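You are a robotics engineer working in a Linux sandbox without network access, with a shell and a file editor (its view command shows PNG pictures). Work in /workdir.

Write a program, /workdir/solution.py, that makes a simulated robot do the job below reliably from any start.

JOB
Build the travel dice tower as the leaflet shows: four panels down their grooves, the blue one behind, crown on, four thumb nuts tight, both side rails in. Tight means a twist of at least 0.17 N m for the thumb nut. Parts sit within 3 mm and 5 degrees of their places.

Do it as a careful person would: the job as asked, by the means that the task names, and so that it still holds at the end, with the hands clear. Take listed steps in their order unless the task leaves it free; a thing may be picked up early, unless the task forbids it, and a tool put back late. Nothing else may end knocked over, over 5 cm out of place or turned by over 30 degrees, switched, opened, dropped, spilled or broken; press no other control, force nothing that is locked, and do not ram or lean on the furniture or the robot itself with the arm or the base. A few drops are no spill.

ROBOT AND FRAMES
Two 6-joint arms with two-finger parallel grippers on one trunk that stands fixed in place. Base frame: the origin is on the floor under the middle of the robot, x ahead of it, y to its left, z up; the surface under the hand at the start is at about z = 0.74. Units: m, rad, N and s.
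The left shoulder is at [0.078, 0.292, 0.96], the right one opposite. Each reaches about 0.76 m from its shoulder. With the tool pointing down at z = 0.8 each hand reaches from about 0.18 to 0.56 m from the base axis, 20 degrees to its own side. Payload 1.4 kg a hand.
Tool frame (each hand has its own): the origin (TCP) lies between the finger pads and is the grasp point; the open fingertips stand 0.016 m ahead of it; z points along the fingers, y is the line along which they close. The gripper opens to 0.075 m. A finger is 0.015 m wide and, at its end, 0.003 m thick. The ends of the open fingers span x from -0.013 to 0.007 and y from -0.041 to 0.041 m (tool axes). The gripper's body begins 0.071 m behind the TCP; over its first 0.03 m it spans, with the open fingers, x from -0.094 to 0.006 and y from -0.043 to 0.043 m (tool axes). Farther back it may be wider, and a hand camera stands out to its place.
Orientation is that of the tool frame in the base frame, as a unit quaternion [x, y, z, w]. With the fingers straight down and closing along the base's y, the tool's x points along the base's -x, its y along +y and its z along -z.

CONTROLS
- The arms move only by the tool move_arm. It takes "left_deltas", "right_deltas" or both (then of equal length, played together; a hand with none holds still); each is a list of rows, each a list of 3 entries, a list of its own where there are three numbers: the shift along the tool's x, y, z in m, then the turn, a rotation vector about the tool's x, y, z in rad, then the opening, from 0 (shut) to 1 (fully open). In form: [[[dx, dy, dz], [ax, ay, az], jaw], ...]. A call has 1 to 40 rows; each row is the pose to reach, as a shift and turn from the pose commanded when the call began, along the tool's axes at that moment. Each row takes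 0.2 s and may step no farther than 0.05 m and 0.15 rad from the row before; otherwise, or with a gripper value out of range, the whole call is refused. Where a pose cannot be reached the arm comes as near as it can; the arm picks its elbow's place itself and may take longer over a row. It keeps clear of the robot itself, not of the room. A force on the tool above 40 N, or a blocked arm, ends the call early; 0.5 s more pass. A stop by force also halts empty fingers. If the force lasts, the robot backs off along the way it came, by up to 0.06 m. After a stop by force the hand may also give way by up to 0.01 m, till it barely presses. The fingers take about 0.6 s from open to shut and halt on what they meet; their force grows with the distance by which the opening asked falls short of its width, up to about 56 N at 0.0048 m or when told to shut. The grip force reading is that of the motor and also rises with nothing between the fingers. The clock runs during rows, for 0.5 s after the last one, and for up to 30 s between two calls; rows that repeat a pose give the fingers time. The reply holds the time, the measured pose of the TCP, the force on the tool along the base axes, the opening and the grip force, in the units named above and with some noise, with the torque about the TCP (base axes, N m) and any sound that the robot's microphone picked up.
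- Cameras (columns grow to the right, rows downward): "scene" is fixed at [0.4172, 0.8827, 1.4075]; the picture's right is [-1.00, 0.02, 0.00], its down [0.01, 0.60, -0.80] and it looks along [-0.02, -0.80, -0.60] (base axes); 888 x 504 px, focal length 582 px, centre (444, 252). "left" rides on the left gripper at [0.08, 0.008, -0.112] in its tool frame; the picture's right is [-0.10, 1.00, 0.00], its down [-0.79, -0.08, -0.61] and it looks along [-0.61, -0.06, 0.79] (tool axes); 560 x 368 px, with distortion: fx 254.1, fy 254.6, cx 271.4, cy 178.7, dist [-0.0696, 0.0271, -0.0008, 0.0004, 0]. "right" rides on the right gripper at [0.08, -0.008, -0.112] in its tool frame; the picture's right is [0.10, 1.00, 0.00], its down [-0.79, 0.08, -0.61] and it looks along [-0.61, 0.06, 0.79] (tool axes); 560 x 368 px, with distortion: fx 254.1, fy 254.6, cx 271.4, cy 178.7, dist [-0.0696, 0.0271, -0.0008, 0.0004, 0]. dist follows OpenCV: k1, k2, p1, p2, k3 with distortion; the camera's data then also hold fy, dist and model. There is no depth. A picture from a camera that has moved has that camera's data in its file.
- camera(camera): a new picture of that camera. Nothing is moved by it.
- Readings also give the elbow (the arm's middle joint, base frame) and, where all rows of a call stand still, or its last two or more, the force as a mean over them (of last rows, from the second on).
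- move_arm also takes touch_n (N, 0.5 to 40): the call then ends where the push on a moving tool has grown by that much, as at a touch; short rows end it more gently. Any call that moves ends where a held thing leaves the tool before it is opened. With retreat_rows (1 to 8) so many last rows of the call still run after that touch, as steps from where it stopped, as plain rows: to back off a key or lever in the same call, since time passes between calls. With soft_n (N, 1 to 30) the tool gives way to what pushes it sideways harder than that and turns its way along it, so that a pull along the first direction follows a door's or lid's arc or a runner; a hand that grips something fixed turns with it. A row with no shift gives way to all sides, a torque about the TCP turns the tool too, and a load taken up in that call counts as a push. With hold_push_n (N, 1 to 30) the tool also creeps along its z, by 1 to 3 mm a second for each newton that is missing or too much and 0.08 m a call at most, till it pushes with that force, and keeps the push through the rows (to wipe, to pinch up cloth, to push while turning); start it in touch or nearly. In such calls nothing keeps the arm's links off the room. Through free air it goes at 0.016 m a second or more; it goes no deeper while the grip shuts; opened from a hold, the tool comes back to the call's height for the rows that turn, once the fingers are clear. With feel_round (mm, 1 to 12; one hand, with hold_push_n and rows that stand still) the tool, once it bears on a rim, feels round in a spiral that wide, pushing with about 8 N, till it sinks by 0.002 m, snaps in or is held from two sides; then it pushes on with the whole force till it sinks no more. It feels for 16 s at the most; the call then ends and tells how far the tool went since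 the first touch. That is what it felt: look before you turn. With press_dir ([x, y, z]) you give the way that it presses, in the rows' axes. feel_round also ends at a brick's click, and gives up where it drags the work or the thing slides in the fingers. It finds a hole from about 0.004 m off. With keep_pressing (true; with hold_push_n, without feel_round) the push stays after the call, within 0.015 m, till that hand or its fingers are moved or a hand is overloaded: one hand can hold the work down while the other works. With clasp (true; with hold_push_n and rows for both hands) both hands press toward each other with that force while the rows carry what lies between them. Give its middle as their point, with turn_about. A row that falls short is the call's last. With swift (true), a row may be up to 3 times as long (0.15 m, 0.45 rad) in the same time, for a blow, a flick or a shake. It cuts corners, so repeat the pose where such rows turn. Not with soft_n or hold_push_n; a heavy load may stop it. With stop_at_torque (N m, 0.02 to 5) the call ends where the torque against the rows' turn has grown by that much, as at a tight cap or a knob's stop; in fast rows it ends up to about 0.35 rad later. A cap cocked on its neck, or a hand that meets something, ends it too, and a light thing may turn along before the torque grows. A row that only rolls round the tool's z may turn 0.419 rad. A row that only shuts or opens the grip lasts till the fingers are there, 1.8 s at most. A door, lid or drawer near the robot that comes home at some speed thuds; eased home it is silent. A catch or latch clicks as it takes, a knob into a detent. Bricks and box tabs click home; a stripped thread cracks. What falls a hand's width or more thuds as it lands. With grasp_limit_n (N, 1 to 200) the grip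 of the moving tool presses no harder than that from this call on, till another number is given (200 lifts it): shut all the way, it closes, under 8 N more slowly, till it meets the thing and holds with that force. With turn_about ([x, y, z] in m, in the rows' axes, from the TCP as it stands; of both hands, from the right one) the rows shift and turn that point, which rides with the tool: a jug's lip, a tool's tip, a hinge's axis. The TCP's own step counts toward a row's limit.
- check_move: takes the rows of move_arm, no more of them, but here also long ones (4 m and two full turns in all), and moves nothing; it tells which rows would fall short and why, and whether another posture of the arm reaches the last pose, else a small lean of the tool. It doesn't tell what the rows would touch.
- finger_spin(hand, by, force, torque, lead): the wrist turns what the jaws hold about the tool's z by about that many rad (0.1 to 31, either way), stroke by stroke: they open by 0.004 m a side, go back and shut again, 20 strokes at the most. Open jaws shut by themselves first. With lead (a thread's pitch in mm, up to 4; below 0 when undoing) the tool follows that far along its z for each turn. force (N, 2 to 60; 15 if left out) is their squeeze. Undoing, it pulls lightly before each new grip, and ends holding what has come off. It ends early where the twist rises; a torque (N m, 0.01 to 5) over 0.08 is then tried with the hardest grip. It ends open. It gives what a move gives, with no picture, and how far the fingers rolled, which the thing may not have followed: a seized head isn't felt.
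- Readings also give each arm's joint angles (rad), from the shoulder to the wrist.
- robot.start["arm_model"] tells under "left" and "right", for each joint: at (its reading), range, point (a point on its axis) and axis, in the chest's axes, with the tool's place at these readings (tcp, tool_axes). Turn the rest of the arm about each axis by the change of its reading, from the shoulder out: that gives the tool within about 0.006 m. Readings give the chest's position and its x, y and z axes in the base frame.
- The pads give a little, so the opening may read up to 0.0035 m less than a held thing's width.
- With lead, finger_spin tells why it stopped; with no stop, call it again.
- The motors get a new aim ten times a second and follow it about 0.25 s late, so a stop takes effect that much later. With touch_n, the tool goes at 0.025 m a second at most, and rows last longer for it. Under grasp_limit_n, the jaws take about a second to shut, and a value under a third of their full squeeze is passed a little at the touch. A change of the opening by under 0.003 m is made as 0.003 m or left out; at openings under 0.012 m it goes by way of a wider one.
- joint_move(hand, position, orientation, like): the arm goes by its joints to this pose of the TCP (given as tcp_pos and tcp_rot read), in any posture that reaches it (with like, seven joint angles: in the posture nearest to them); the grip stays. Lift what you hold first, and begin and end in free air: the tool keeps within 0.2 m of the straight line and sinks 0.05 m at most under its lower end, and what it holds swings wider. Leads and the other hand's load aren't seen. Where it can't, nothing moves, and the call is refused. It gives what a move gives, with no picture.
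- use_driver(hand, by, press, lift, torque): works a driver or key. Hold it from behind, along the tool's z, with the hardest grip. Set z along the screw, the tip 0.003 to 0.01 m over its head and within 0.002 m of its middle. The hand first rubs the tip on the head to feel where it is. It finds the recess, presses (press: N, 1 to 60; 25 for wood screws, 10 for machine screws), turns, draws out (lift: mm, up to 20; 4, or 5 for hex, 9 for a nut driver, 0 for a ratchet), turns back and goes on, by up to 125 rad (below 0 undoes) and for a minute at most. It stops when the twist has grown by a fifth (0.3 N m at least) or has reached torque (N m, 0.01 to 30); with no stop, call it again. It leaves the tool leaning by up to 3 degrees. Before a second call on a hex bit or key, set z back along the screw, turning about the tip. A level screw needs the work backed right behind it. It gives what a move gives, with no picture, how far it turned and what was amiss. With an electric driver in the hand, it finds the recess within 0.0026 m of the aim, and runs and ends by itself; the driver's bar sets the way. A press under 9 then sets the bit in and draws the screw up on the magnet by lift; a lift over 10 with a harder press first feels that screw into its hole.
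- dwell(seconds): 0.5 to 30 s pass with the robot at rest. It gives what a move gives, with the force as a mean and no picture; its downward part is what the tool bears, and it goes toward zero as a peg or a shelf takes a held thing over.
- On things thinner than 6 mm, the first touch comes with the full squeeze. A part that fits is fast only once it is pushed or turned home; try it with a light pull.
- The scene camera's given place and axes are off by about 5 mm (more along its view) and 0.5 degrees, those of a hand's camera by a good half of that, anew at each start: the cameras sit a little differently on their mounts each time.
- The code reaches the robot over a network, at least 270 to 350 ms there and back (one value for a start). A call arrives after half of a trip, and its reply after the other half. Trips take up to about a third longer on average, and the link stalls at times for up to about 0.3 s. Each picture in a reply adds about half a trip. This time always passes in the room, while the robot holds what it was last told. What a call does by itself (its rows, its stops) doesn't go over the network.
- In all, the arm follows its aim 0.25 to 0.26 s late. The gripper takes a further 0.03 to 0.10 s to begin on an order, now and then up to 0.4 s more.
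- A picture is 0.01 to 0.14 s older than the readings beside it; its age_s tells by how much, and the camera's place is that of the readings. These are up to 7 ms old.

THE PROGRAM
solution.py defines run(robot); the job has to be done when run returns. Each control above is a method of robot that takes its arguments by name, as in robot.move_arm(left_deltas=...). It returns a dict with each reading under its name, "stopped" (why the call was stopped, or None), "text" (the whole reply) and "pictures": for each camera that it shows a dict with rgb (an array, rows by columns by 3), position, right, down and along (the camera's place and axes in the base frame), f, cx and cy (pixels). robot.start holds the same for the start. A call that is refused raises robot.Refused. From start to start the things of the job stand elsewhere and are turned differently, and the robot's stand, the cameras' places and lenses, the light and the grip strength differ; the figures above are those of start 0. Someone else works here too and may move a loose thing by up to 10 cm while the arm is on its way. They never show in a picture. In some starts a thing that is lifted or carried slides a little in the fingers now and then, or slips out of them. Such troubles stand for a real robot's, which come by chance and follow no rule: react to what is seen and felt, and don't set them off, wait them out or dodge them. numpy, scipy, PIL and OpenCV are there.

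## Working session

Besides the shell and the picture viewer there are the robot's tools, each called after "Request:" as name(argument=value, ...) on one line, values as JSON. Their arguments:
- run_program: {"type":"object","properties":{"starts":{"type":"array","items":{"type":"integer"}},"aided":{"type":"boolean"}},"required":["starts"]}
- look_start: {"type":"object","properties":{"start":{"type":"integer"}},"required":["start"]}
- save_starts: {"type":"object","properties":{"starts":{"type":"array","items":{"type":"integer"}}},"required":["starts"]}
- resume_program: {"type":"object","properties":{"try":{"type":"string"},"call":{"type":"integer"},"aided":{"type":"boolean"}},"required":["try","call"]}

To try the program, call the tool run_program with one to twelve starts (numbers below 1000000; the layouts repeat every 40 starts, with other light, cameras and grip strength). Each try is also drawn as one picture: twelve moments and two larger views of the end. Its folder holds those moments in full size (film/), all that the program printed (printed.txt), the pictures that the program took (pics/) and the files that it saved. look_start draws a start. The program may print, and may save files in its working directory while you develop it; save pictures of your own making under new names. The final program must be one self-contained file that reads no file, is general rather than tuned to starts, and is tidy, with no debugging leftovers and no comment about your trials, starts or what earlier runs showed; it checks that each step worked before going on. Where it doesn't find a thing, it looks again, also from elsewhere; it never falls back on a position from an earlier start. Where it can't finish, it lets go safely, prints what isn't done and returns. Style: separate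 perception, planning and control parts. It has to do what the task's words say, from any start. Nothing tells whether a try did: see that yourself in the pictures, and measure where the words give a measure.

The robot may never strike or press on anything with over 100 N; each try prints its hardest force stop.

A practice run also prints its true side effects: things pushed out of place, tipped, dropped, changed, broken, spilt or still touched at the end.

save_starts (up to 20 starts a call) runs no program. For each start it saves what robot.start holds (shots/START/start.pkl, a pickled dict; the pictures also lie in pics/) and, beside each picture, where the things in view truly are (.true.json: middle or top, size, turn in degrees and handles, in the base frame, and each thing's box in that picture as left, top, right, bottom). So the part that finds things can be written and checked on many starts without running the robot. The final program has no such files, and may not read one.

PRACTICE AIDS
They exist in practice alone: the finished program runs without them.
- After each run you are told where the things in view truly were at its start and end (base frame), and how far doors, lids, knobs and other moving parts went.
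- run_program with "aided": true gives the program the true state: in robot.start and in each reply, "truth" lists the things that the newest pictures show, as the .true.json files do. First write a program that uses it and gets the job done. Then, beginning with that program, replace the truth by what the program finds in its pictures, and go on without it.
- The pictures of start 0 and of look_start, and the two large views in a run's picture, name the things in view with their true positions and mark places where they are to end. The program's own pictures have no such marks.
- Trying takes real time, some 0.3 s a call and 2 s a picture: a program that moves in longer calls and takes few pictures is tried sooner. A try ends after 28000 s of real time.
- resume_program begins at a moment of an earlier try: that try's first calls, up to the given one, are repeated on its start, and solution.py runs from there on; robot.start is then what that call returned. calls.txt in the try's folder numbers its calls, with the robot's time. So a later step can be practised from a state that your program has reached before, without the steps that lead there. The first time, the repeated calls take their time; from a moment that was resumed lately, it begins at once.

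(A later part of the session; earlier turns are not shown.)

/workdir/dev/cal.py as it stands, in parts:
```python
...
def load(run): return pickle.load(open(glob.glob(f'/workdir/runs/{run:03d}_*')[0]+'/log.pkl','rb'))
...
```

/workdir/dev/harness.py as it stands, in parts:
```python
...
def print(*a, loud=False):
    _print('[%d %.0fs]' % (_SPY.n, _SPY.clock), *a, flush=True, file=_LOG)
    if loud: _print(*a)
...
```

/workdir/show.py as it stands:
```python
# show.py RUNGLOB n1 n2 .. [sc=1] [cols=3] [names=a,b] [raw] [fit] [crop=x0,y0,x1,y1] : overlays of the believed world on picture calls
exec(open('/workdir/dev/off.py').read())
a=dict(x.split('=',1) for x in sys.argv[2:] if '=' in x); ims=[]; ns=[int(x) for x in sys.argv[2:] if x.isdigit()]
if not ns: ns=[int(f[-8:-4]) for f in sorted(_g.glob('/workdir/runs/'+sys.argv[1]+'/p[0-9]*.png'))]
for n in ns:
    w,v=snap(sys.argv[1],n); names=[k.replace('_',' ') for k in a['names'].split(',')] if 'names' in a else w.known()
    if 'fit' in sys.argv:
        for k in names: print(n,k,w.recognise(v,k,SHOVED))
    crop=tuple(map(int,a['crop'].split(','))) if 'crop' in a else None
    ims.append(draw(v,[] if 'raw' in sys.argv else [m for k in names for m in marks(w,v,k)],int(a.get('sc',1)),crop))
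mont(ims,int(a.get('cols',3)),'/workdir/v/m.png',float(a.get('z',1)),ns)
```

```bash
cd /workdir; cat src/30_shapes.py src/40_vision.py
```

```text
# ---------------------------------------------------------------------- shapes

def box(x, y, z, T=None):
    """A box from its spans in mm, as (pose of its middle, half sizes)."""
    low, high = np.sort(np.array([x, y, z], float) * MM).T
    middle = pose(None, (low + high) / 2)
    return (middle if T is None else T @ middle), (high - low) / 2


class Solid:
    """A union of boxes."""

    def __init__(self, boxes):
        self.boxes = list(boxes)
        self.into = inv(np.array([b[0] for b in self.boxes]).reshape(-1, 4, 4))
        self.half = np.array([b[1] for b in self.boxes]).reshape(-1, 1, 3)

    def placed(self, T):
        return [(T @ middle, half) for middle, half in self.boxes]

    def distance(self, P):
        d = np.abs(apply(self.into, P.reshape(-1, 3))) - self.half
        d = np.linalg.norm(np.maximum(d, 0), axis=2) + np.minimum(d.max(2), 0)
        return d.min(0, initial=1.0).reshape(P.shape[:-1])

    def hides(self, eye, P):
        origin = apply(self.into, eye[None])
        way = apply(self.into, P) - origin
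        way[np.abs(way) < 1e-9] = 1e-9
        half = self.half - 0.05 * MM
        a, b = (-half - origin) / way, (half - origin) / way
        enter, leave = np.minimum(a, b).max(2), np.maximum(a, b).min(2)
        end = 1 - 0.4 * MM / np.linalg.norm(P - eye, axis=1)
        return ((enter < leave) & (enter < end) & (leave > 0)).any(0)


class Shape(Solid):
    """A solid with what a camera sees of it: points on its edges, and patches of known colour.

    Lines, rings and rods are in mm. `core` boxes hide things but show no edges of their own.
    """

    def __init__(self, boxes=(), core=(), lines=(), rings=(), rods=(), patches=(), step=3.0):
        super().__init__(list(boxes) + list(core))
        self.step, self.rods = step * MM, np.array(rods, float) * MM
        self.patches = [(colour, np.asarray(P, float) * MM, gain) for colour, P, gain in patches]
        edges = [self._box_edge(T, half, axis, u, v) for T, half in boxes
                 for axis in range(3) for u in (-1, 1) for v in (-1, 1)]
        for line in lines:
            line = np.array(line, float) * MM
            edges += [self._line(a, b) for a, b in zip(line, line[1:])]
        for x, y, z, radius in rings:
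            t = np.linspace(0, 2 * math.pi, max(10, int(6 * radius / step)), endpoint=False)
            edges.append((np.column_stack([x + radius * np.cos(t), y + radius * np.sin(t), z + 0 * t]) * MM,
                          np.column_stack([-np.sin(t), np.cos(t), 0 * t])))
        self.points, self.tangents = (np.vstack(a) for a in zip(*edges))
        self.corners = lattice(*zip(self.points.min(0), self.points.max(0)))
        self.middle = self.corners.mean(0)
        self.extent = self.corners[-1] - self.middle
        self.radius = np.linalg.norm(self.extent)

    def _line(self, a, b):
        length = np.linalg.norm(b - a)
        n = max(2, int(length / self.step))
        return a + np.outer((np.arange(n) + 0.5) / n, b - a), np.tile((b - a) / length, (n, 1))

    def _box_edge(self, T, half, axis, u, v):
        """One edge of a box, without the stretches where another box goes on flush."""
        i, j = (axis + 1) % 3, (axis + 2) % 3
        U, V, along = u * T[:3, i], v * T[:3, j], T[:3, axis] * half[axis]
        middle = T[:3, 3] + U * half[i] + V * half[j]
        P, D = self._line(middle - along, middle + along)
        beside, above, across = (self.distance(P + 0.2 * MM * d) < 0 for d in (U - V, V - U, U + V))
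        real = ~(beside | above | across) | ((beside ^ above) & across)
        return P[real], D[real]

    def edges(self, eye):
        """Edge points and their directions, with the rods' outlines as seen from the eye."""
        P, D = [self.points], [self.tangents]
        for x, y, radius, low, high in self.rods:
            toward = math.atan2(eye[1] - y, eye[0] - x)
            graze = math.acos(min(1, radius / max(math.hypot(eye[0] - x, eye[1] - y), 1e-6)))
            for a in (toward - graze, toward + graze):
                u, v = x + radius * math.cos(a), y + radius * math.sin(a)
                points, tangents = self._line(np.array([u, v, low]), np.array([u, v, high]))
                P.append(points)
                D.append(tangents)
        return np.vstack(P), np.vstack(D)


# The kit's measures in mm. Every part has its origin under its middle; the frame's x points to the felt.
TOWER_X, POST, POST_TOP, STUD_TOP, BASE_TOP, PANEL_TOP = -54.4, 45.0, 152.5, 172.5, 16.5, 152.0
SLOT_X, SLOT_Y, SLOT_FLOOR = 53.0, 45.1, 11.0
PANEL_HALF, CROWN_HALF, CROWN_HEIGHT, CROWN_HOLE = 39.5, 59.0, 12.0, 31.0
NUT_RADIUS, NUT_HEIGHT, NUT_TRAVEL, RAIL_HALF, RAIL_HEIGHT, TRAY_FLOOR = 11.55, 15.0, 6.0, 48.0, 30.0, 6.0
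STUDS = [(TOWER_X + u * POST, v * POST) for u in (-1, 1) for v in (-1, 1)]
PANELS = ('yellow', 'red', 'blue', 'clear')
NUTS = ('nut 1', 'nut 2', 'nut 3', 'nut 4')
RAILS = ('rail 1', 'rail 2')
PANEL_HEIGHT = {'yellow': 102.0, 'red': 134.0, 'blue': 134.0, 'clear': 134.0}
PANEL_RAMP = {'yellow': 44.2, 'red': 107.5}


def mm_pose(x, y, z, degrees=0):
    return flat(x * MM, y * MM, z * MM, math.radians(degrees))


IN_STAND = {'yellow': mm_pose(-58, -30, 8) @ turn('x', 0.035), 'red': mm_pose(58, 55, 8) @ turn('x', 0.035),
            'blue': mm_pose(-58, 55, 8), 'clear': mm_pose(58, -30, 8)}
PANEL_SEAT = {'yellow': mm_pose(TOWER_X + POST, 0, PANEL_TOP - 102, -90),
              'red': mm_pose(TOWER_X - POST, 0, PANEL_TOP - 134, 90),
              'blue': mm_pose(TOWER_X, POST, PANEL_TOP - 134),
              'clear': mm_pose(TOWER_X, -POST, PANEL_TOP - 134, 180)}
CROWN_SEAT = mm_pose(TOWER_X, 0, POST_TOP)
NUT_SEATS = [mm_pose(x, y, POST_TOP + CROWN_HEIGHT) for x, y in STUDS]
NUT_REST = mm_pose(TOWER_X + POST, 0, POST_TOP + CROWN_HEIGHT)
RAIL_SEATS = [mm_pose(SLOT_X, s * SLOT_Y, SLOT_FLOOR) for s in (-1, 1)]


def span(low, high, count):
    return np.linspace(low, high, count)


def frame_shape(fitted=()):
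    """The frame; `fitted` holds boxes of parts that hide some of it."""
    top = (SLOT_FLOOR, BASE_TOP)
    boxes = [box((-120, 120), (-68.1, 68.1), (0, SLOT_FLOOR)), box((-120, 4.5), (-68.1, 68.1), top),
             box((101.5, 120), (-68.1, 68.1), top), box((4.5, 101.5), (-39.6, 39.6), top),
             box((4.5, 101.5), (50.7, 68.1), top), box((4.5, 101.5), (-50.7, -68.1), top),
             box((105.1, 114.8), (-49.8, 49.8), (BASE_TOP, 39.8)),
             box((-85, 0), (-33.3, 33.3), (-4, 0), mm_pose(-14.2, 0, 18.0) @ turn('y', 0.33))]
    for u, v in itertools.product((-1, 1), repeat=2):
        post = mm_pose(TOWER_X + u * POST, v * POST, 0)
        for x, y, z in [((-5, 10), (-5, 10), POST_TOP), ((-10, -5), (3, 10), POST_TOP),
                        ((3, 10), (-10, -5), POST_TOP), ((-10, -3), (-10, -3), POST_TOP)] + [((-3, 3), (-10, -5), 50)] * (u > 0):
            boxes.append(box(u * np.array(x), v * np.array(y), (BASE_TOP, z), post))
    felt = [(105.1, -38.1, 18.5), (-6.8, -38.1, 18.5), (-6.8, 38.1, 18.5), (105.1, 38.1, 18.5)]
    posts = np.vstack([lattice([x - 10.5, x + 10.5], [y + 5 * np.sign(y)], span(40, 150, 3)) for x, y in STUDS])
    studs = [box((x - 2.1, x + 2.1), (y - 2.1, y + 2.1), (POST_TOP, STUD_TOP - 1)) for x, y in STUDS]
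    return Shape(boxes, core=studs + list(fitted), lines=[felt], rings=[(x, y, STUD_TOP, 1.6) for x, y in STUDS],
                 rods=[(x, y, 3.05, POST_TOP + 2, STUD_TOP - 3) for x, y in STUDS],
                 patches=[('green', lattice(span(5, 98, 6), span(-31, 31, 5), [19]), 0.5),
                          ('green', lattice(span(5, 115, 6), [-52, 52], [19]), -0.3),
                          ('wood', posts, 0.05)])


def panel_boxes(name, T=None):
    T = np.eye(4) if T is None else T
    boxes = [box((-PANEL_HALF, PANEL_HALF), (-2.5, 2.5), (0, PANEL_HEIGHT[name]), T)]
    if name in PANEL_RAMP:
        boxes.append(box((-33, 33), (-53, 1), (-3.5, 0), T @ mm_pose(0, -2.5, PANEL_RAMP[name]) @ turn('x', 0.418)))
    return boxes


def panel_faces(name):
    return lattice(span(-33, 33, 5), [0], span(25, PANEL_HEIGHT[name] - 4, 6))


def panel_shape(name):
    return Shape(panel_boxes(name), patches=[(name, panel_faces(name), 0.3)] * (name != 'clear'), step=2.5)


def stand_shape(filled=()):
    """The stand; while it is looked for, with the coloured panels that it holds."""
    boxes, patches = [box((-115, 115), (-85, 85), (0, 26))], []
    for name in filled:
        boxes += panel_boxes(name, IN_STAND[name])
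        patches.append((name, apply(IN_STAND[name], panel_faces(name) * MM) / MM, 0.25))
    slots = [apply(IN_STAND[name], np.array([(-40.5, y, 18), (40.5, y, 18)]) * MM) / MM
             for name in PANELS for y in (-3.2, 3.2)]
    return Shape(boxes, lines=slots, patches=patches)


def tray_shape():
    wall = (TRAY_FLOOR, 13)
    boxes = [box((-140, 140), (-107.5, 107.5), (0, TRAY_FLOOR))]
    for s in (-1, 1):
        boxes += [box((s * 140, s * 134), (-107.5, 107.5), wall), box((-134, 134), (s * 107.5, s * 101.5), wall)]

    def rim(x, y, z):
        return np.vstack([lattice(span(-x, x, 7), [-y, y], [z]), lattice([-x, x], span(-y, y, 6), [z])])
    return Shape(boxes, patches=[('wood', rim(124, 91, 6.5), -0.4), ('plain', rim(152, 120, 0.5), -0.4)], step=4)


def crown_shape():
    o, i, z = CROWN_HALF, CROWN_HOLE, (0, CROWN_HEIGHT)
    boxes = [box((s * o, s * i), (-o, o), z) for s in (-1, 1)] + [box((-i, i), (s * o, s * i), z) for s in (-1, 1)]
    top = lattice(span(-52, 52, 8), span(-52, 52, 8), [CROWN_HEIGHT - 2])
    return Shape(boxes, rings=[(u * POST, v * POST, CROWN_HEIGHT, 3.4) for u in (-1, 1) for v in (-1, 1)],
                 patches=[('brown', top[np.abs(top[:, :2]).max(1) > 35], 0.2)], step=2.5)


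def nut_shape():
    core = [box((-10.9, 10.9), (-2.9, 2.9), (3.3, NUT_HEIGHT - 0.1), turn('z', k * math.pi / 6)) for k in range(6)]
    core += [box((-6.2, 6.2), (-2.6, 2.6), (0.1, 3.3), turn('z', k * math.pi / 4)) for k in range(4)]
    t = np.arange(8) * math.pi / 4

    def ring(radius, z):
        return np.column_stack([radius * np.cos(t), radius * np.sin(t), np.full(8, z)])
    return Shape(core=core, rings=[(0, 0, NUT_HEIGHT, NUT_RADIUS), (0, 0, NUT_HEIGHT, 3.1), (0, 0, 3.2, NUT_RADIUS), (0, 0, 0, 7)],
                 rods=[(0, 0, NUT_RADIUS, 4, NUT_HEIGHT - 1)], step=1.5,
                 patches=[('brass', np.vstack([ring(7, 13), ring(7, 8)]), 0.6), ('brass', ring(22, 0), -0.2)])


def rail_shape():
    faces = lattice(span(-44, 44, 6), [0], [10, 18, 26])
    return Shape([box((-RAIL_HALF, RAIL_HALF), (-5, 5), (0, RAIL_HEIGHT))], step=2, patches=[('brown', faces, 0.4)])


def finger_shape():
    """The outline of the fully open fingers as the hand's own camera sees it."""
    lines = [[(-14.7, 37.5, 5), (-37.55, 37.5, -30)], [(4.89, 38.37, 16), (4.89, 39.57, 16)],
             [(4.89, 41.57, 11), (6, 44.35, -10), (6, 47.22, -18), (8, 53.42, -38)]]
    return Shape(lines=[np.array(line) * (1, s, 1) for line in lines for s in (-1, 1)], step=1)


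def gripper_boxes(opening, T):
    """Boxes that hide what lies behind a gripper from the other hand's camera."""
    half = opening / MM / 2
    boxes = [box((-96, 10), (-48, 48), (-68, -210), T), box((10, 115), (-25, 25), (-92, -150), T)]
    for s in (-1, 1):
        for x, out, z in [((-14, 7), 6, (0, 17)), ((-26, 7), 10, (-16, 0)), ((-42, 9), 18, (-38, -16)), ((-60, 11), 30, (-68, -38))]:
            boxes.append(box(x, (s * (half - 0.5), s * (half + out)), z, T))
    return boxes


def gripper_hulls(opening):
    """Corners of convex pieces that cover the gripper in its own camera's picture."""
    tip = [(5, 0, 16), (5, 4, 16), (-10, 0, 13), (-15, 0, 5), (6, 8, -12), (-26, 0, -12)]
    root = [(6, 8, -12), (-26, 0, -12), (-55, 0, -56), (10, 0, -64), (10, 30, -64), (8, 17, -38)]
    fingers = [(np.array(piece) + (0, opening / MM / 2, 0)) * (1, s, 1) for piece in (tip, root) for s in (-1, 1)]
    return [P * MM for P in fingers + [lattice([-94, -30, 12], [-60, 0, 60], [-62, -100])]]


# ======================================================================
# Perception
# ======================================================================

COLOURS = {  # from the logarithms of red, green and blue, with the fingers taken as grey
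    'green': lambda r, g, b: ramp(g - r, 0.2, 0.4) * ramp(g - b, 0.0, 0.12),
    'blue': lambda r, g, b: ramp(b - r, 0.15, 0.4) * ramp(b - g, 0.1, 0.25),
    'red': lambda r, g, b: ramp(r - g, 0.25, 0.5) * ramp(b - g, -0.22, -0.08),
    'yellow': lambda r, g, b: ramp(1.9 * g - b - 0.9 * r, 0.25, 0.5) * ramp(r - g, -0.1, 0.05),
    'brass': lambda r, g, b: ramp(1.9 * g - b - 0.9 * r, 0.3, 0.55) * ramp(g - b, 0.45, 0.7) * ramp(r - g, -0.1, 0.05),
    'wood': lambda r, g, b: ramp(r - b, 0.24, 0.4) * ramp(r - g, 0.07, 0.14),
    'brown': lambda r, g, b: ramp(r - g, 0.06, 0.13),
    'plain': lambda r, g, b: 1 - COLOURS['wood'](r, g, b),
}


class View:
    """A hand camera's picture, with its lens and the part of it that the gripper leaves free."""

    def __init__(self, hand, picture):
        self.hand, self.rgb = hand, np.asarray(picture['rgb'], np.float32) / 255
        self.height, self.width = self.rgb.shape[:2]
        self.focal = np.array([picture['f'], picture.get('fy', picture['f'])], float)
        self.centre = np.array([picture['cx'], picture['cy']], float) - 0.5
        self.dist = np.array(picture.get('dist', np.zeros(5)), float)
        u, _, vt = np.linalg.svd(np.column_stack([picture['right'], picture['down'], picture['along']]))
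        self.read_pose = pose(u @ vt, picture['position'])
        self.glare = ramp(cv2.blur(self.rgb.max(2), (3, 3)), 0.9, 0.98)
        self.rgb *= 0.42 / max(float(np.median(self.rgb[:self.height // 2])), 0.02)
        self.tone = np.sqrt(self.rgb)
        self.free = np.ones((self.height, self.width), np.uint8)
        self.white = np.zeros(3, np.float32)
        self.cache = {}

    def mask_gripper(self, tool, opening):
        """Leaves out the gripper (tool: its pose in the camera) and takes its grey as white."""
        covered = np.zeros_like(self.free)
        for P in gripper_hulls(opening):
            uv = np.clip(self.project(apply(tool, P)), -2000, 2000)
            cv2.fillConvexPoly(covered, cv2.convexHull(np.rint(uv).astype(np.int32)), 1)
        self.free = 1 - cv2.dilate(covered, np.ones((5, 5), np.uint8))
        logs = np.log(self.rgb[cv2.erode(covered, np.ones((15, 15), np.uint8)) > 0] + 0.02)
        self.white = np.median(logs - logs.mean(1, keepdims=True), 0)
        self.cache = {}

    def project(self, P):
        depth = np.maximum(P[..., 2], 1e-3)
        x, y = P[..., 0] / depth, P[..., 1] / depth
        k1, k2, p1, p2, k3 = self.dist
        r2 = np.minimum(x * x + y * y, 4.0)
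        g = 1 + r2 * (k1 + r2 * (k2 + r2 * k3))
        return np.stack([x * g + 2 * p1 * x * y + p2 * (r2 + 2 * x * x),
                         y * g + p1 * (r2 + 2 * y * y) + 2 * p2 * x * y], -1) * self.focal + self.centre

    def sample(self, image, uv, layer=None):
        """The image's values at these pixels; 0 off the picture and on the gripper."""
        u, v = np.rint(uv[..., 0]), np.rint(uv[..., 1])
        inside = (u > 2) & (u < self.width - 3) & (v > 2) & (v < self.height - 3)
        u, v = np.where(inside, u, 0).astype(int), np.where(inside, v, 0).astype(int)
        return (image[v, u] if layer is None else image[layer, v, u]) * (inside & (self.free[v, u] > 0))

    def shows(self, P):
        """Whether points (in the camera) fall on the free part of the picture."""
        return (self.sample(self.free, self.project(P)) > 0) & (P[..., 2] > 0.02)

    def colour(self, name):
        if name not in self.cache:
            logs = np.log(cv2.GaussianBlur(self.rgb, (0, 0), 0.8) + 0.02) - self.white
            self.cache[name] = COLOURS[name](*cv2.split(logs))
        return self.cache[name]

    def edge_layers(self, blur):
        """How much edge there is near each pixel, for each of twelve directions."""
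        if 'edges' not in self.cache:
            tone = cv2.GaussianBlur(self.tone, (0, 0), 0.8)
            grey = tone.mean(2, keepdims=True)
            tone = np.concatenate([grey * 3 ** 0.5, 2 * (tone - grey)], 2)
            gx, gy = cv2.Sobel(tone, -1, 1, 0, scale=0.125), cv2.Sobel(tone, -1, 0, 1, scale=0.125)
            a, b = (gx * gx - gy * gy).sum(2), 2 * (gx * gy).sum(2)
            power, angle = np.hypot(a, b), np.arctan2(b, a)
            power = power / (power + 0.045 ** 2) * self.free
            self.cache['edges'] = [power * np.exp(3 * (np.cos(angle - k * math.pi / 6) - 1)) for k in range(12)]
        if blur not in self.cache:
            wide = int(4 * blur + 6) | 1
            self.cache[blur] = np.stack([cv2.GaussianBlur(e, (0, 0), blur) - cv2.blur(cv2.blur(e, (wide, wide)), (wide, wide))
                                         for e in self.cache['edges']]) * np.float32(1.5 + blur)
        return self.cache[blur]

    def nearest_edges(self, uv, normal, reach):
        """For each point: the offset (px) along its normal to the likeliest edge, and that edge's weight."""
        s = np.arange(-2 * reach - 2, 2 * reach + 3) * 0.5
        along = np.column_stack([normal[:, 1], -normal[:, 0]])
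        profile = 0
        for t in (-1.2, 0, 1.2):
            X = (uv[:, None] + s[:, None] * normal[:, None] + t * along[:, None]).astype(np.float32)
            profile = profile + cv2.remap(self.tone, X[..., 0], X[..., 1], cv2.INTER_CUBIC, borderMode=cv2.BORDER_REPLICATE) / 3
        step = profile[:, 2:] - profile[:, :-2]
        grey = step.mean(2, keepdims=True)
        m = np.sqrt(3 * grey[..., 0] ** 2 + 4 * ((step - grey) ** 2).sum(2))
        inner, s = m[:, 1:-1], s[2:-2]
        peak = (inner >= m[:, :-2]) & (inner > m[:, 2:]) & (inner > 0.02)
        rank = np.where(peak, np.sqrt(inner) * np.exp(-0.5 * (s / (0.6 * reach)) ** 2), 0)
        i, k = np.arange(len(uv)), rank.argmax(1)
        a, b, c = m[i, k], m[i, k + 1], m[i, k + 2]
        offset = s[k] + 0.25 * np.clip((a - c) / np.minimum(a - 2 * b + c, -1e-6), -1, 1)
        return offset, np.where(rank[i, k] > 0, np.minimum(b / 0.1, 1.0), 0)


class Fit:
    """Fits one shape to one view. Poses are the shape's in the camera; `others` may hide it."""

    def __init__(self, view, shape, others, rng):
        self.view, self.shape, self.others, self.rng = view, shape, others, rng

    def unhidden(self, C, P, inner=False):
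        """With `inner`, a point inside the shape stands for the surface in front of it."""
        seen = ~self.shape.hides(inv(C)[:3, 3], P) | (inner and self.shape.distance(P) < 0)
        seen[seen] = ~self.others.hides(np.zeros(3), apply(C, P[seen]))
        return seen

    def outline(self, C):
        """The visible edge points with their directions, pixels, normals and weights."""
        P, D = self.shape.edges(inv(C)[:3, 3])
        Pc = apply(C, P)
        uv = self.view.project(Pc)
        tangent = self.view.project(apply(C, P + self.shape.step * D)) - uv
        length = np.linalg.norm(tangent, axis=1)
        seen = self.view.shows(Pc) & (length > 0.3)
        seen[seen] = self.unhidden(C, P[seen])
        normal = tangent[seen, ::-1] * (-1, 1) / length[seen, None]
        return P[seen], D[seen], uv[seen], normal, np.minimum(1, length[seen] / 2.5)

    def colour_scores(self, C, poses):
        score = np.zeros(len(poses))
        for colour, P, gain in self.shape.patches:
            P = P[self.unhidden(C, P, True)]
            if len(P):
                score += gain * self.view.sample(self.view.colour(colour), self.view.project(apply(poses, P))).mean(1)
        return score

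    def scores(self, C, poses, blur, count):
        """How well each pose explains the picture, going by what is visible at the pose C."""
        P, D = self.shape.edges(inv(C)[:3, 3])
        pick = self.rng.permutation(len(P))[:4 * count]
        pick = pick[self.unhidden(C, P[pick])][:count]
        if len(pick) < 8:
            return np.zeros(len(poses))
        uv = self.view.project(apply(poses, P[pick]))
        tangent = self.view.project(apply(poses, P[pick] + MM * D[pick])) - uv
        layer = np.rint(np.arctan2(tangent[..., 0], -tangent[..., 1]) * 12 / math.pi).astype(int) % 12
        weight = np.linalg.norm(tangent, axis=2)
        edges = (self.view.sample(self.view.edge_layers(blur), uv, layer) * weight).sum(1) / (weight.sum(1) + 1e-9)
        return edges + self.colour_scores(C, poses)

    def search(self, C, cov, blurs, count=200):
        """A cross-entropy search round the pose C, whose twist has this covariance."""
        mean, spread, stiff = np.zeros(6), cov, np.linalg.inv(cov)
        centre = pose(None, self.shape.middle)
        to_centre = adjoint(inv(centre))

        def posed(x):
            return C @ centre @ twist(to_centre @ x) @ inv(centre)
        for blur in blurs:
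            X = mean + self.rng.standard_normal((count, 6)) @ np.linalg.cholesky(spread).T
            score = self.scores(posed(mean), np.array([posed(x) for x in X]), blur, 200) - 0.002 * (X @ stiff * X).sum(1)
            best = X[np.argsort(-score)[:count // 10]]
            spread = 0.7 * (best - mean).T @ (best - mean) / len(best) + 0.15 * spread
            mean = best[:len(best) // 2].mean(0)
        return posed(mean)

    def refine(self, C, expected, cov, reaches=(3, 2, 2)):
        """Robust least squares on the edges, from C and held loosely to the expected pose."""
        stiff = 0.1 * np.linalg.inv(cov)
        for reach in reaches:
            P, _, uv, normal, share = self.outline(C)
            if len(P) < 12:
                return None
            offset, weight = self.view.nearest_edges(uv, normal, reach)
            Pc = apply(C, P)
            G = np.column_stack([((self.view.project(Pc + 1e-5 * C[:3, k]) - uv) * normal).sum(1) for k in range(3)]) / 1e-5
            J, x, home = np.hstack([G, np.cross(P, G)]), np.zeros(6), untwist(inv(C) @ expected)
            for _ in range(6):
                W = share * weight / (1 + ((offset - J @ x) / (0.2 * reach + 0.1)) ** 2) ** 2
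                H = J.T @ (J * W[:, None])
                x = np.linalg.solve(H + stiff, J.T @ (W * offset) + stiff @ home)
            C = C @ twist(x)
        rest = offset - J @ x
        matched = share * (np.abs(rest) < 0.7) * ramp(weight, 0.15, 0.4)
        return Sighting(C, H, J.T @ (W * rest), matched.sum() / share.sum(), share.sum(), self.colour_share(C))

    def colour_share(self, C):
        """How much of the shape's own colour, or glare, shows where it should (1 if that is not in view)."""
        view, values = self.view, []
        for colour, P, gain in self.shape.patches:
            P = apply(C, P[self.unhidden(C, P, True)])
            uv = view.project(P[view.shows(P)])
            if gain > 0:
                values += list(np.maximum(view.sample(view.colour(colour), uv), 0.8 * view.sample(view.glare, uv)))
        return float(np.mean(values)) if len(values) > 2 else 1.0

    def best(self, C, cov, tries=2):
        """The best fit near an expected pose."""
        corners = self.shape.corners[apply(C, self.shape.corners)[:, 2] > 0.03]
        if not len(corners):
            return None
        uv = self.view.project(apply(C, corners))
        moves = [self.view.project(apply(C @ twist(0.01 * x), corners)) - uv for x in np.linalg.cholesky(cov).T]
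        doubt = 100 * np.median(np.linalg.norm(moves, axis=(0, 2)))
        blurs = [b for b in (6, 6, 4, 4, 2.5, 2.5, 1.5, 1.5) if b < max(2.6, 0.8 * doubt)]
        starts = [C] + [self.search(C, 1.5 * cov, blurs) for _ in range(tries if doubt > 1.0 else 0)]
        found = [s for s in (self.refine(start, C, cov) for start in starts) if s]
        return max(found, key=Sighting.merit, default=None)


class Sighting:
    """A fitted pose with the edges' information about it and how well the shape matched."""

    def __init__(self, C, information, gradient, matched, size, colour):
        self.C, self.information, self.gradient = C, information, gradient
        self.matched, self.size, self.colour = matched, size, colour

    def merit(self):
        return self.matched * self.size / (self.size + 10) * (0.5 + 0.5 * self.colour)
```

```bash
cd /workdir; for s in 43 57 65 42; do echo "#### $s"; grep -E "TRUE MOVE|twists|^\[[0-9]+ [0-9]+s\] (fit|tighten|set|find|clear)|=====|#" runs/023_start$s/log.txt | cut -c1-190 | grep -v "stop_at\|torque against" | head -70; done
```

```text
#### 43
[0 0s] ===== learn the cameras
[0 0s] ===== find the kit
[29 93s] ===== set the frame
[39 118s]   TRUE MOVE tower frame [ 0.513  0.08   0.827 -0.169  0.   ] -> [ 0.509  0.076  0.829 -0.169  0.001]
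[41 126s]   TRUE MOVE tower frame [ 0.509  0.076  0.829 -0.169  0.001] -> [ 0.322  0.067  0.836 -0.091  0.003]
[42 128s]   TRUE MOVE tower frame [ 0.322  0.067  0.836 -0.091  0.003] -> [ 0.328  0.071  0.831 -0.09   0.001]
[43 131s]   TRUE MOVE tower frame [ 0.328  0.071  0.831 -0.09   0.001] -> [ 0.329  0.068  0.827 -0.09   0.   ]
[47 140s] ===== fit the yellow
[74 200s] ===== fit the red
[101 260s] ===== fit the blue
[129 324s] ===== fit the clear
[155 386s] ===== fit the crown
[183 444s] ===== fit the nut 1
[222 524s] ===== fit the nut 2
[260 603s] ===== fit the nut 3
[293 671s] ===== fit the nut 4
[323 740s]   TRUE MOVE tower frame [ 0.329  0.068  0.827 -0.09   0.   ] -> [ 0.327  0.065  0.827 -0.091  0.001]
[328 745s] ===== tighten the nut 1
[374 876s] # 374 move_arm ['stopped in row 13 (left hand): the torque grew by the amount asked; the commanded pose is now the measured one']
[384 891s] twists [0.0, 0.19, 0.26, 0.3, 0.32, 0.39]
[388 897s] ===== tighten the nut 2
[432 1017s] # 432 move_arm ['stopped in row 12 (left hand): the torque grew by the amount asked; the commanded pose is now the measured one']
[435 1022s]   TRUE MOVE tower frame [ 0.327  0.065  0.827 -0.091  0.001] -> [ 0.33   0.066  0.827 -0.091  0.   ]
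[452 1044s] twists [0.0, 0.14, 0.17, 0.22, 0.34, 0.26, 0.23, 0.2, 0.09, -0.15, -0.04, 0.11, 0.26, 0.35, 0.33, 0.39]
[456 1050s] ===== tighten the nut 3
[499 1167s] # 499 move_arm ['stopped in row 12 (left hand): the torque grew by the amount asked; the commanded pose is now the measured one']
[511 1184s] twists [0.0, 0.12, 0.19, 0.21, 0.26, 0.29, 0.33, 0.38]
[515 1190s] ===== tighten the nut 4
[559 1310s] # 559 move_arm ['stopped in row 13 (left hand): the torque grew by the amount asked; the commanded pose is now the measured one']
[576 1334s] twists [0.0, 0.12, 0.2, 0.05, 0.0, 0.13, 0.11, 0.22, 0.2, 0.23, 0.29, 0.33, 0.38]
[580 1340s] ===== fit the rail 1
[605 1391s] ===== fit the rail 2
[629 1453s] ===== clear the hands
#### 57
[0 0s] ===== learn the cameras
[0 0s] ===== find the kit
[25 83s] ===== set the frame
[34 103s]   TRUE MOVE tower frame [ 0.534  0.115  0.827 -0.092  0.   ] -> [ 0.531  0.115  0.828 -0.093  0.001]
[36 108s]   TRUE MOVE tower frame [ 0.531  0.115  0.828 -0.093  0.001] -> [ 0.397  0.106  0.841 -0.071  0.   ]
[37 110s]   TRUE MOVE tower frame [ 0.397  0.106  0.841 -0.071  0.   ] -> [ 0.398  0.105  0.833 -0.071  0.   ]
[38 112s]   TRUE MOVE tower frame [ 0.398  0.105  0.833 -0.071  0.   ] -> [ 0.396  0.104  0.827 -0.071  0.   ]
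[42 119s] ===== fit the yellow
[68 179s] ===== fit the red
[95 239s] ===== fit the blue
[124 305s] ===== fit the clear
[150 369s] ===== fit the crown
[177 426s] ===== fit the nut 1
[217 511s] ===== fit the nut 2
[272 636s] ===== fit the nut 3
[302 700s] ===== fit the nut 4
[333 770s]   TRUE MOVE tower frame [ 0.396  0.104  0.827 -0.071  0.   ] -> [ 0.393  0.101  0.827 -0.071  0.   ]
[338 774s] ===== tighten the nut 1
[382 909s] # 382 move_arm ['stopped in row 9 (left hand): the torque grew by the amount asked; the commanded pose is now the measured one']
[403 937s] twists [0.0, 0.13, 0.15, 0.16, 0.21, 0.19, 0.11, 0.06, 0.02, -0.02, -0.1, 0.04, 0.15, 0.24, 0.35, 0.33, 0.44]
[407 943s] ===== tighten the nut 2
[430 1004s]   TRUE MOVE tower frame [ 0.393  0.101  0.827 -0.071  0.   ] -> [ 0.39   0.102  0.827 -0.07   0.   ]
[451 1069s] # 451 move_arm ['stopped in row 13 (left hand): the torque grew by the amount asked; the commanded pose is now the measured one']
[463 1086s] twists [0.0, 0.16, 0.18, 0.26, 0.32, 0.3, 0.38, 0.4]
[467 1092s] ===== tighten the nut 3
[511 1218s] # 511 move_arm ['stopped in row 10 (left hand): the torque grew by the amount asked; the commanded pose is now the measured one']
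[514 1223s]   TRUE MOVE tower frame [ 0.39   0.102  0.827 -0.07   0.   ] -> [ 0.387  0.101  0.827 -0.071  0.   ]
[522 1234s] twists [0.0, 0.14, 0.18, 0.23, 0.27, 0.4, 0.38]
[526 1240s] ===== tighten the nut 4
[569 1363s] # 569 move_arm ['stopped in row 11 (left hand): the torque grew by the amount asked; the commanded pose is now the measured one']
[586 1386s] twists [0.0, -0.01, -0.05, -0.1, 0.03, 0.14, 0.17, 0.28, 0.33, 0.3, 0.31, 0.37, 0.33]
[590 1392s] ===== fit the rail 1
[592 1398s] fit the rail 1: the rail 1 is not where it was
[633 1487s] ===== fit the rail 2
[657 1534s] ===== clear the hands
#### 65
[0 0s] ===== learn the cameras
[0 0s] ===== find the kit
[29 89s] ===== set the frame
[41 119s]   TRUE MOVE tower frame [0.324 0.029 0.827 0.165 0.   ] -> [0.321 0.028 0.83  0.165 0.001]
[42 120s]   TRUE MOVE tower frame [0.321 0.028 0.83  0.165 0.001] -> [0.322 0.029 0.835 0.165 0.   ]
[43 128s]   TRUE MOVE tower frame [0.322 0.029 0.835 0.165 0.   ] -> [ 0.272  0.017  0.836 -0.091  0.004]
[44 130s]   TRUE MOVE tower frame [ 0.272  0.017  0.836 -0.091  0.004] -> [ 0.278  0.024  0.833 -0.091  0.001]
[45 133s]   TRUE MOVE tower frame [ 0.278  0.024  0.833 -0.091  0.001] -> [ 0.277  0.023  0.829 -0.091  0.001]
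[59 161s]   TRUE MOVE tower frame [ 0.277  0.023  0.829 -0.091  0.001] -> [ 0.274  0.022  0.828 -0.091  0.001]
[61 164s]   TRUE MOVE tower frame [ 0.274  0.022  0.828 -0.091  0.001] -> [ 0.272  0.022  0.831 -0.091  0.001]
[62 165s]   TRUE MOVE tower frame [ 0.272  0.022  0.831 -0.091  0.001] -> [ 0.275  0.02   0.837 -0.091  0.   ]
[63 166s]   TRUE MOVE tower frame [ 0.275  0.02   0.837 -0.091  0.   ] -> [ 0.281  0.025  0.836 -0.091  0.   ]
[65 169s]   TRUE MOVE tower frame [ 0.281  0.025  0.836 -0.091  0.   ] -> [ 0.28   0.027  0.827 -0.091  0.   ]
[69 178s] ===== fit the yellow
[95 236s] ===== fit the red
[121 291s] ===== fit the blue
[150 360s] ===== fit the clear
[182 427s] ===== fit the crown
[209 481s] ===== fit the nut 1
[256 580s] ===== fit the nut 2
[286 638s] ===== fit the nut 3
[288 650s] fit the nut 3: the nut 3 is not where it was
[322 724s]   TRUE MOVE tower frame [ 0.28   0.027  0.827 -0.091  0.   ] -> [ 0.278  0.024  0.827 -0.091  0.   ]
[327 729s] ===== fit the nut 4
[359 793s] ===== tighten the nut 1
[404 916s] # 404 move_arm ['stopped in row 12 (left hand): the torque grew by the amount asked; the commanded pose is now the measured one']
[415 932s] twists [0.0, 0.13, 0.22, 0.28, 0.3, 0.33, 0.41]
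[419 937s] ===== tighten the nut 2
[463 1052s] # 463 move_arm ['stopped in row 13 (left hand): the torque grew by the amount asked; the commanded pose is now the measured one']
[477 1072s] twists [0.0, 0.11, 0.13, 0.2, 0.19, 0.29, 0.3, 0.32, 0.33, 0.38]
[481 1077s] ===== tighten the nut 3
[518 1172s]   TRUE MOVE tower frame [ 0.278  0.024  0.827 -0.091  0.   ] -> [ 0.281  0.024  0.827 -0.091  0.   ]
[527 1199s] # 527 move_arm ['stopped in row 12 (left hand): the torque grew by the amount asked; the commanded pose is now the measured one']
[538 1215s] twists [0.0, 0.07, 0.2, 0.22, 0.3, 0.32, 0.37]
[542 1220s] ===== tighten the nut 4
[587 1339s] # 587 move_arm ['stopped in row 12 (left hand): the torque grew by the amount asked; the commanded pose is now the measured one']
[598 1354s] twists [0.0, 0.15, 0.32, 0.18, 0.26, 0.32, 0.41]
[602 1360s] ===== fit the rail 1
[626 1407s] ===== fit the rail 2
[648 1450s] ===== clear the hands
#### 42
[0 0s] ===== learn the cameras
[0 0s] ===== find the kit
[22 66s] ===== set the frame
[34 95s]   TRUE MOVE tower frame [ 0.461 -0.087  0.827  0.004  0.   ] -> [ 0.459 -0.088  0.83   0.004  0.001]
[36 102s]   TRUE MOVE tower frame [ 0.459 -0.088  0.83   0.004  0.001] -> [ 0.403 -0.066  0.839 -0.099  0.004]
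[37 103s]   TRUE MOVE tower frame [ 0.403 -0.066  0.839 -0.099  0.004] -> [ 0.4   -0.059  0.829 -0.098  0.001]
[42 112s] ===== fit the yellow
[70 174s] ===== fit the red
[97 230s] ===== fit the blue
[111 262s] fit the blue: the left arm does not reach that far
[117 275s] fit the blue: the left arm does not reach that far
[123 284s] fit the blue: the left arm does not reach that far
[129 298s] fit the blue: the left arm does not reach that far
[136 315s] fit the blue: the left arm does not reach that far
```

```bash
cd /workdir; ls runs/023_start43 | grep -v '^p0' | head -40; python - <<'E'
import pickle
L=pickle.load(open('runs/023_start43/calls.pkl','rb'))
for e in L[::-1]:
    if e['r'].get('truth'):
        t=e['r']['truth']
        if any('nut' in x['name'] for x in t):
            for x in t:
                if 'nut' in x['name']: print(x)
            break
E
```

```text
calls.pkl
calls.txt
ck_clear_the_hands.pkl
ck_end.pkl
ck_find_the_kit.pkl
ck_fit_the_blue.pkl
ck_fit_the_clear.pkl
ck_fit_the_crown.pkl
ck_fit_the_nut_1.pkl
ck_fit_the_nut_2.pkl
ck_fit_the_nut_3.pkl
ck_fit_the_nut_4.pkl
ck_fit_the_rail_1.pkl
ck_fit_the_rail_2.pkl
ck_fit_the_red.pkl
ck_fit_the_yellow.pkl
ck_learn_the_cameras.pkl
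ck_set_the_frame.pkl
ck_tighten_the_nut_1.pkl
ck_tighten_the_nut_2.pkl
ck_tighten_the_nut_3.pkl
ck_tighten_the_nut_4.pkl
film
film.png
log.txt
pics
printed.txt
solution.py
{'name': 'thumb nut', 'centre': [0.287, 0.169, 0.912], 'size': [0.024, 0.024, 0.015], 'yaw': -82.0, 'tilt': 0, 'foot_top_z': [0.905, 0.92]}
{'name': 'thumb nut', 'centre': [0.284, 0.079, 0.912], 'size': [0.024, 0.024, 0.015], 'yaw': -53.0, 'tilt': 0, 'foot_top_z': [0.905, 0.92]}
{'name': 'thumb nut', 'centre': [0.377, 0.165, 0.912], 'size': [0.024, 0.024, 0.015], 'yaw': -111.0, 'tilt': 0, 'foot_top_z': [0.905, 0.92]}
{'name': 'thumb nut', 'centre': [0.374, 0.075, 0.912], 'size': [0.024, 0.024, 0.015], 'yaw': -111.0, 'tilt': 0, 'foot_top_z': [0.905, 0.92]}
```

```bash
cd /workdir; awk '/===== fit the rail 1/,/steer/' runs/023_start57/log.txt | cut -c1-170 | head -50; echo; awk '/===== fit the nut 3/,/steer/' runs/023_start65/log.txt | cut -c1-170 | head -40; echo;  awk '/===== fit the blue/,/ZZZ/' runs/023_start42/log.txt | cut -c1-170 | head -40
```

```text
[590 1392s] ===== fit the rail 1
[592 1398s]   see r rail 1 False (0.09 n159 c0.0 s1) (0.09 n159 c0.0 s2) moved 0.0 0.0 0.4s
[592 1398s] fit the rail 1: the rail 1 is not where it was
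[597 1407s]   see l crown True (0.79 n295 c1.0 s1) moved 0.1 0.0 0.3s
[597 1407s]   see l frame True (0.69 n724 c0.9 s3) moved 0.1 0.1 0.1s
[599 1411s]   see r tray True (0.92 n581 c1.0 s1) moved 0.1 0.0 0.3s
[601 1415s]   see r rail 1 False (0.08 n120 c0.0 s3) (0.09 n164 c0.0 s28) moved 0.0 0.0 0.4s
[603 1418s]   see r rail 1 False (0.09 n111 c0.0 s7) (0.44 n153 c1.0 s499) moved 0.0 0.0 0.4s
[605 1421s]   see r tray True (0.91 n437 c1.0 s0) moved 0.0 0.0 0.3s
[605 1421s]   scan rail 1 0.63 0.62 0.60 0.56 0.42 0.40
[607 1430s]   see r tray True (0.87 n398 c1.0 s0) moved 0.0 0.0 0.2s
[607 1430s]   scan rail 1 0.51 0.43 0.37
[609 1436s]   see r tray True (0.87 n510 c1.0 s3) moved 0.0 0.0 0.3s
[609 1436s]   scan rail 1 0.86 0.59 0.59 0.54 0.47 0.37
[611 1446s]   see r rail 1 True (0.64 n105 c0.9 s8) moved 0.2 0.3 0.2s
[616 1455s] gripped rail 1 0.0091 [-0.0001  0.0002  0.0014 -0.0051 -0.0011  0.002 ]
[618 1458s]   see r rail 1 True (0.65 n72 c0.6 s10) moved 2.4 1.1 0.2s
[620 1464s]   see l crown True (0.80 n295 c1.0 s1) moved 0.0 0.0 0.0s
[620 1464s]   see l frame True (0.55 n597 c0.7 s1) moved 0.0 0.0 0.1s
[620 1464s]   see l rail 1 True (0.78 n55 c1.0 s5) moved 2.9 0.3 0.2s
[621 1464s]   see r frame True (0.77 n502 c0.9 s12) moved 0.2 0.1 0.4s
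[621 1464s]   see r rail 1 True (0.83 n73 c1.0 s4) moved 0.3 0.3 0.0s
[621 1464s] watch [49.6286  0.951  32.7923  0.0554  0.0031  0.0022] doubt 0.52
[623 1468s]   see l crown True (0.80 n295 c1.0 s1) moved 0.0 0.0 0.0s
[623 1468s]   see l frame True (0.55 n486 c0.7 s1) moved 0.0 0.0 0.1s
[623 1468s]   see l rail 1 True (0.79 n44 c1.0 s2) moved 0.6 0.1 0.2s
[624 1468s]   see r frame True (0.71 n502 c0.9 s3) moved 0.1 0.0 0.3s
[624 1468s]   see r rail 1 True (0.76 n53 c1.0 s3) moved 0.1 0.1 0.0s
[624 1468s] watch [43.2126  0.5356  9.2367  0.0596  0.0017  0.0003] doubt 0.51
[628 1480s] steer [46.   -0.   -5.8   0.06] -> [45.3722  0.083  -5.5737  0.0649 -0.003  -0.0078] [0.6, 0.3, 0.6]

[286 638s] ===== fit the nut 3
[288 650s]   see r nut 3 False (0.33 n69 c0.1 s1) (0.32 n69 c0.1 s2) moved 0.0 0.0 0.3s
[288 650s] fit the nut 3: the nut 3 is not where it was
[291 658s]   see l crown True (0.88 n370 c1.0 s1) moved 0.2 0.0 0.3s
[291 658s]   see l frame True (0.83 n877 c1.0 s3) moved 0.3 0.0 0.1s
[293 663s]   see r tray True (0.91 n623 c1.0 s2) moved 0.1 0.0 0.3s
[295 667s]   see r nut 3 True (0.79 n68 c1.0 s2) moved 0.2 0.0 0.1s
[297 674s]   see r nut 3 True (0.74 n70 c0.9 s1) moved 0.2 0.0 0.2s
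[302 683s] gripped nut 3 0.0226 [-0.0004  0.0013  0.0005 -0.001   0.0001 -0.0005]
[304 685s]   see r nut 3 True (0.76 n57 c0.9 s4) moved 1.9 0.9 0.2s
[308 699s]   see l crown True (0.84 n245 c1.0 s2) moved 0.1 0.0 0.2s
[308 699s]   see l frame True (0.80 n416 c1.0 s2) moved 0.1 0.0 0.1s
[308 699s]   see l nut 3 True (0.56 n21 c0.9 s1) moved 0.8 0.1 0.1s
[309 699s]   see r crown True (0.79 n297 c1.0 s3) moved 0.1 0.0 0.2s
[309 699s]   see r frame True (0.81 n592 c1.0 s4) moved 0.1 0.0 0.1s
[309 699s]   see r nut 3 True (0.78 n57 c0.9 s3) moved 0.3 0.7 0.0s
[309 699s] watch [ 1.1936 -3.5745 12.4526 -0.0167  0.005  -0.0015] doubt 0.54
[314 709s]   see l crown True (0.85 n249 c1.0 s1) moved 0.0 0.0 0.0s
[314 709s]   see l frame True (0.80 n419 c1.0 s2) moved 0.0 0.0 0.1s
[314 709s]   see l nut 3 True (0.52 n21 c0.8 s1) moved 0.7 0.1 0.2s
[315 709s]   see r crown True (0.79 n301 c1.0 s1) moved 0.0 0.0 0.2s
[315 709s]   see r frame True (0.76 n603 c1.0 s4) moved 0.1 0.0 0.1s
[315 709s]   see r nut 3 True (0.77 n57 c0.9 s1) moved 0.1 0.3 0.0s
[315 709s] watch [ 0.1855  1.4926  7.197  -0.007   0.0006 -0.0043] doubt 0.45
[318 719s] steer [ 0.  0. -5.] -> [ 0.3259 -0.1061 -1.9828 -0.0042  0.0023 -0.0036] [-1.2, -0.4, 0.6]

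[97 230s] ===== fit the blue
[99 240s]   see l stand True (0.82 n288 c1.0 s2) moved 0.1 0.0 0.2s
[99 240s]   see l blue True (0.80 n83 c1.0 s1) moved 0.1 0.1 0.1s
[105 252s] gripped blue 0.004 [-0.0005 -0.0004  0.0017  0.0042  0.0004 -0.0013]
[107 254s]   see l blue True (0.74 n29 c1.0 s1) moved 0.6 0.2 0.2s
[110 262s]   see r frame True (0.67 n629 c1.0 s2) moved 0.1 0.0 0.5s
[110 262s]   see r blue True (0.81 n192 c1.0 s2) moved 1.6 0.6 0.2s
[111 262s]   see l frame True (0.81 n772 c1.0 s3) moved 0.0 0.0 0.5s
[111 262s]   see l blue True (0.66 n29 c0.8 s1) moved 0.1 0.0 0.0s
[111 262s] watch [31.261  24.8011  7.4939  0.0981  0.1575 -0.0007] doubt 0.80
[111 262s] fit the blue: the left arm does not reach that far
[113 270s]   see r frame True (0.81 n1045 c1.0 s3) moved 0.5 0.0 0.5s
[116 275s]   see r frame True (0.74 n642 c0.9 s1) moved 0.1 0.0 0.3s
[116 275s]   see r blue True (0.92 n144 c1.0 s2) moved 0.3 0.1 0.1s
[117 275s]   see l frame True (0.76 n717 c0.9 s2) moved 0.2 0.1 0.4s
[117 275s]   see l blue True (0.66 n29 c1.0 s1) moved 0.1 0.0 0.0s
[117 275s] watch [30.0333 21.4645  5.3121  0.0955  0.1571  0.0034] doubt 0.58
[117 275s] fit the blue: the left arm does not reach that far
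[119 280s]   see r frame True (0.76 n1010 c1.0 s2) moved 0.4 0.1 0.5s
[122 284s]   see r frame True (0.78 n913 c1.0 s2) moved 0.2 0.0 0.4s
[122 284s]   see r blue True (0.90 n136 c1.0 s3) moved 0.3 0.1 0.1s
[123 284s]   see l frame True (0.73 n705 c0.9 s2) moved 0.1 0.0 0.4s
[123 284s]   see l blue True (0.58 n29 c0.9 s1) moved 0.0 0.0 0.0s
[123 284s] watch [29.1237 23.3255 12.2546  0.0997  0.155  -0.0061] doubt 0.55
[123 284s] fit the blue: the left arm does not reach that far
[125 290s]   see r frame True (0.77 n1181 c1.0 s5) moved 1.1 0.3 0.5s
[128 298s]   see r frame True (0.84 n776 c1.0 s1) moved 0.4 0.0 0.5s
[128 298s]   see r blue True (0.77 n166 c1.0 s1) moved 0.4 0.1 0.2s
[129 298s]   see l frame True (0.75 n712 c0.9 s5) moved 0.2 0.1 0.5s
[129 298s]   see l blue True (0.59 n29 c1.0 s1) moved 0.0 0.0 0.0s
[129 298s] watch [29.0414 23.0471  6.9808  0.0991  0.1536 -0.0033] doubt 0.50
[129 298s] fit the blue: the left arm does not reach that far
[132 305s]   see r frame True (0.78 n863 c1.0 s2) moved 0.5 0.3 0.6s
[135 315s]   see r frame True (0.76 n920 c1.0 s2) moved 0.2 0.1 0.4s
[135 315s]   see r blue True (0.75 n183 c1.0 s2) moved 0.6 0.2 0.2s
[136 315s]   see l frame True (0.78 n711 c1.0 s3) moved 0.1 0.1 0.5s
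[136 315s]   see l blue True (0.61 n29 c1.0 s1) moved 0.0 0.0 0.0s
[136 315s] watch [28.9729 22.117   8.5998  0.0999  0.1566 -0.0045] doubt 0.47
[136 315s] fit the blue: the left arm does not reach that far
[136 315s] NOT DONE fit the blue
```

```bash
cd /workdir; python - <<'E'
import pickle
for s in (57,65,43):
  L=pickle.load(open('runs/023_start%d/calls.pkl'%s,'rb'))
  last=None
  for e in L:
    t=e['r'].get('truth')
    if t and e['f']=='camera':
        r=[(x['name'],x['centre'],x['yaw']) for x in t if 'rail' in x['name']]
        for x in r:
            key=tuple(x[1])
            if last is None: last=set()
            if key not in last and x[1][2]<0.77: print(s,e['n'],x); last.add(key)
E
python show.py 023_start65 288 295 raw; cat runs/023_start57/printed.txt | tail -5
```

```text
57 2 ('side rail', [0.442, -0.238, 0.761], -93.0)
57 2 ('side rail', [0.449, -0.112, 0.761], -93.0)
57 632 ('side rail', [0.361, 0.037, 0.766], -71.0)
57 656 ('side rail', [0.445, 0.067, 0.766], -71.0)
65 2 ('side rail', [0.268, -0.316, 0.761], -106.0)
65 2 ('side rail', [0.302, -0.195, 0.761], -106.0)
65 625 ('side rail', [0.236, -0.027, 0.766], -92.0)
65 647 ('side rail', [0.326, -0.029, 0.766], -91.0)
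43 2 ('side rail', [0.445, -0.296, 0.761], -82.0)
43 2 ('side rail', [0.427, -0.171, 0.761], -82.0)
43 604 ('side rail', [0.282, 0.016, 0.766], -92.0)
43 628 ('side rail', [0.371, 0.013, 0.766], 87.0)
fit the rail 1: the rail 1 is not where it was
ALL DONE
```

View /workdir/v/m.png

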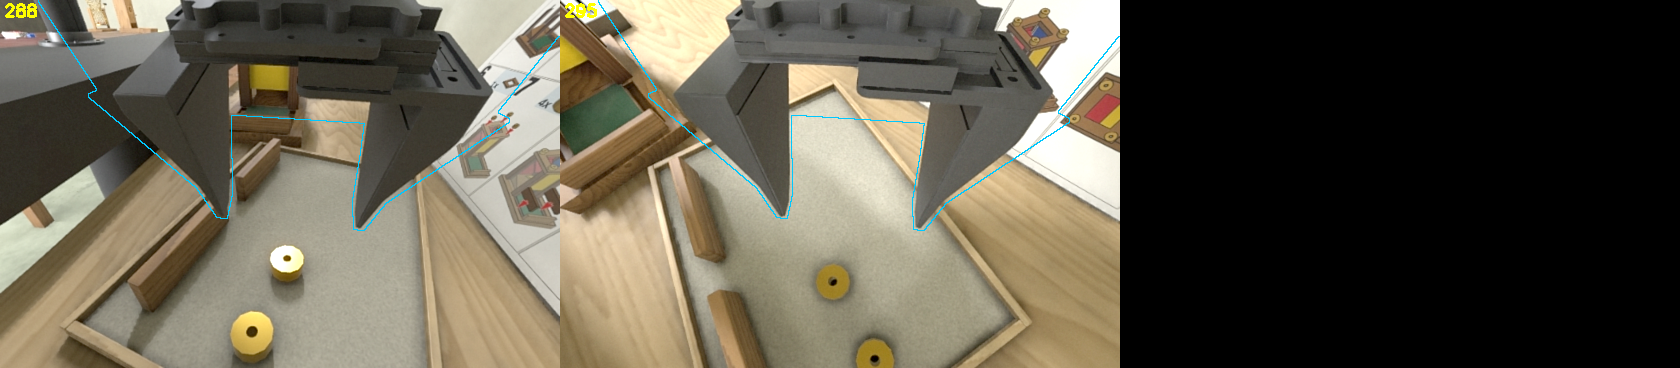

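```bash
cd /workdir; grep -c glare runs/023_start65/solution.py; awk '/===== find the kit/,/===== set/' runs/023_start57/log.txt | cut -c1-150 | grep -n "scan\|tray"; python show.py 023_start57 592 603 605 609 cols=2
```

```text
4
2:[2 5s]   scan tray 0.92 0.74 0.69 0.64
3:[4 12s]   see r tray True (0.94 n591 c1.0 s2) moved 3.7 0.9 0.3s
4:[6 17s]   scan stand 0.80 0.80 0.80 0.46
6:[11 34s]   scan frame 0.76 0.76 0.37
9:[16 50s]   see r tray True (0.86 n306 c1.0 s1) moved 0.5 0.1 0.1s
11:[18 54s]   see r tray True (0.94 n529 c1.0 s1) moved 0.8 0.0 0.2s
12:[18 54s]   scan crown 0.96 0.96 0.47 0.47 0.44 0.33
13:[18 54s]   scan nut 1 0.73 0.72 0.65
14:[18 54s]   scan rail 1 0.69 0.59 0.55 0.55 0.53 0.45 0.43
15:[20 63s]   see r tray True (0.92 n403 c1.0 s2) moved 0.5 0.0 0.2s
16:[20 63s]   scan nut 4 0.76 0.76 0.73 0.71 0.70 0.70 0.63
17:[20 63s]   scan rail 2 0.66 0.63 0.49 0.48 0.44 0.42 0.40 0.38
18:[22 73s]   see r tray True (0.91 n466 c1.0 s2) moved 0.2 0.0 0.3s
19:[22 73s]   scan rail 2 0.80 0.71 0.69 0.61 0.56 0.55 0.51 0.49
22:[25 83s]   see l tray True (0.70 n58 c1.0 s1) moved 0.2 0.0 0.0s
```

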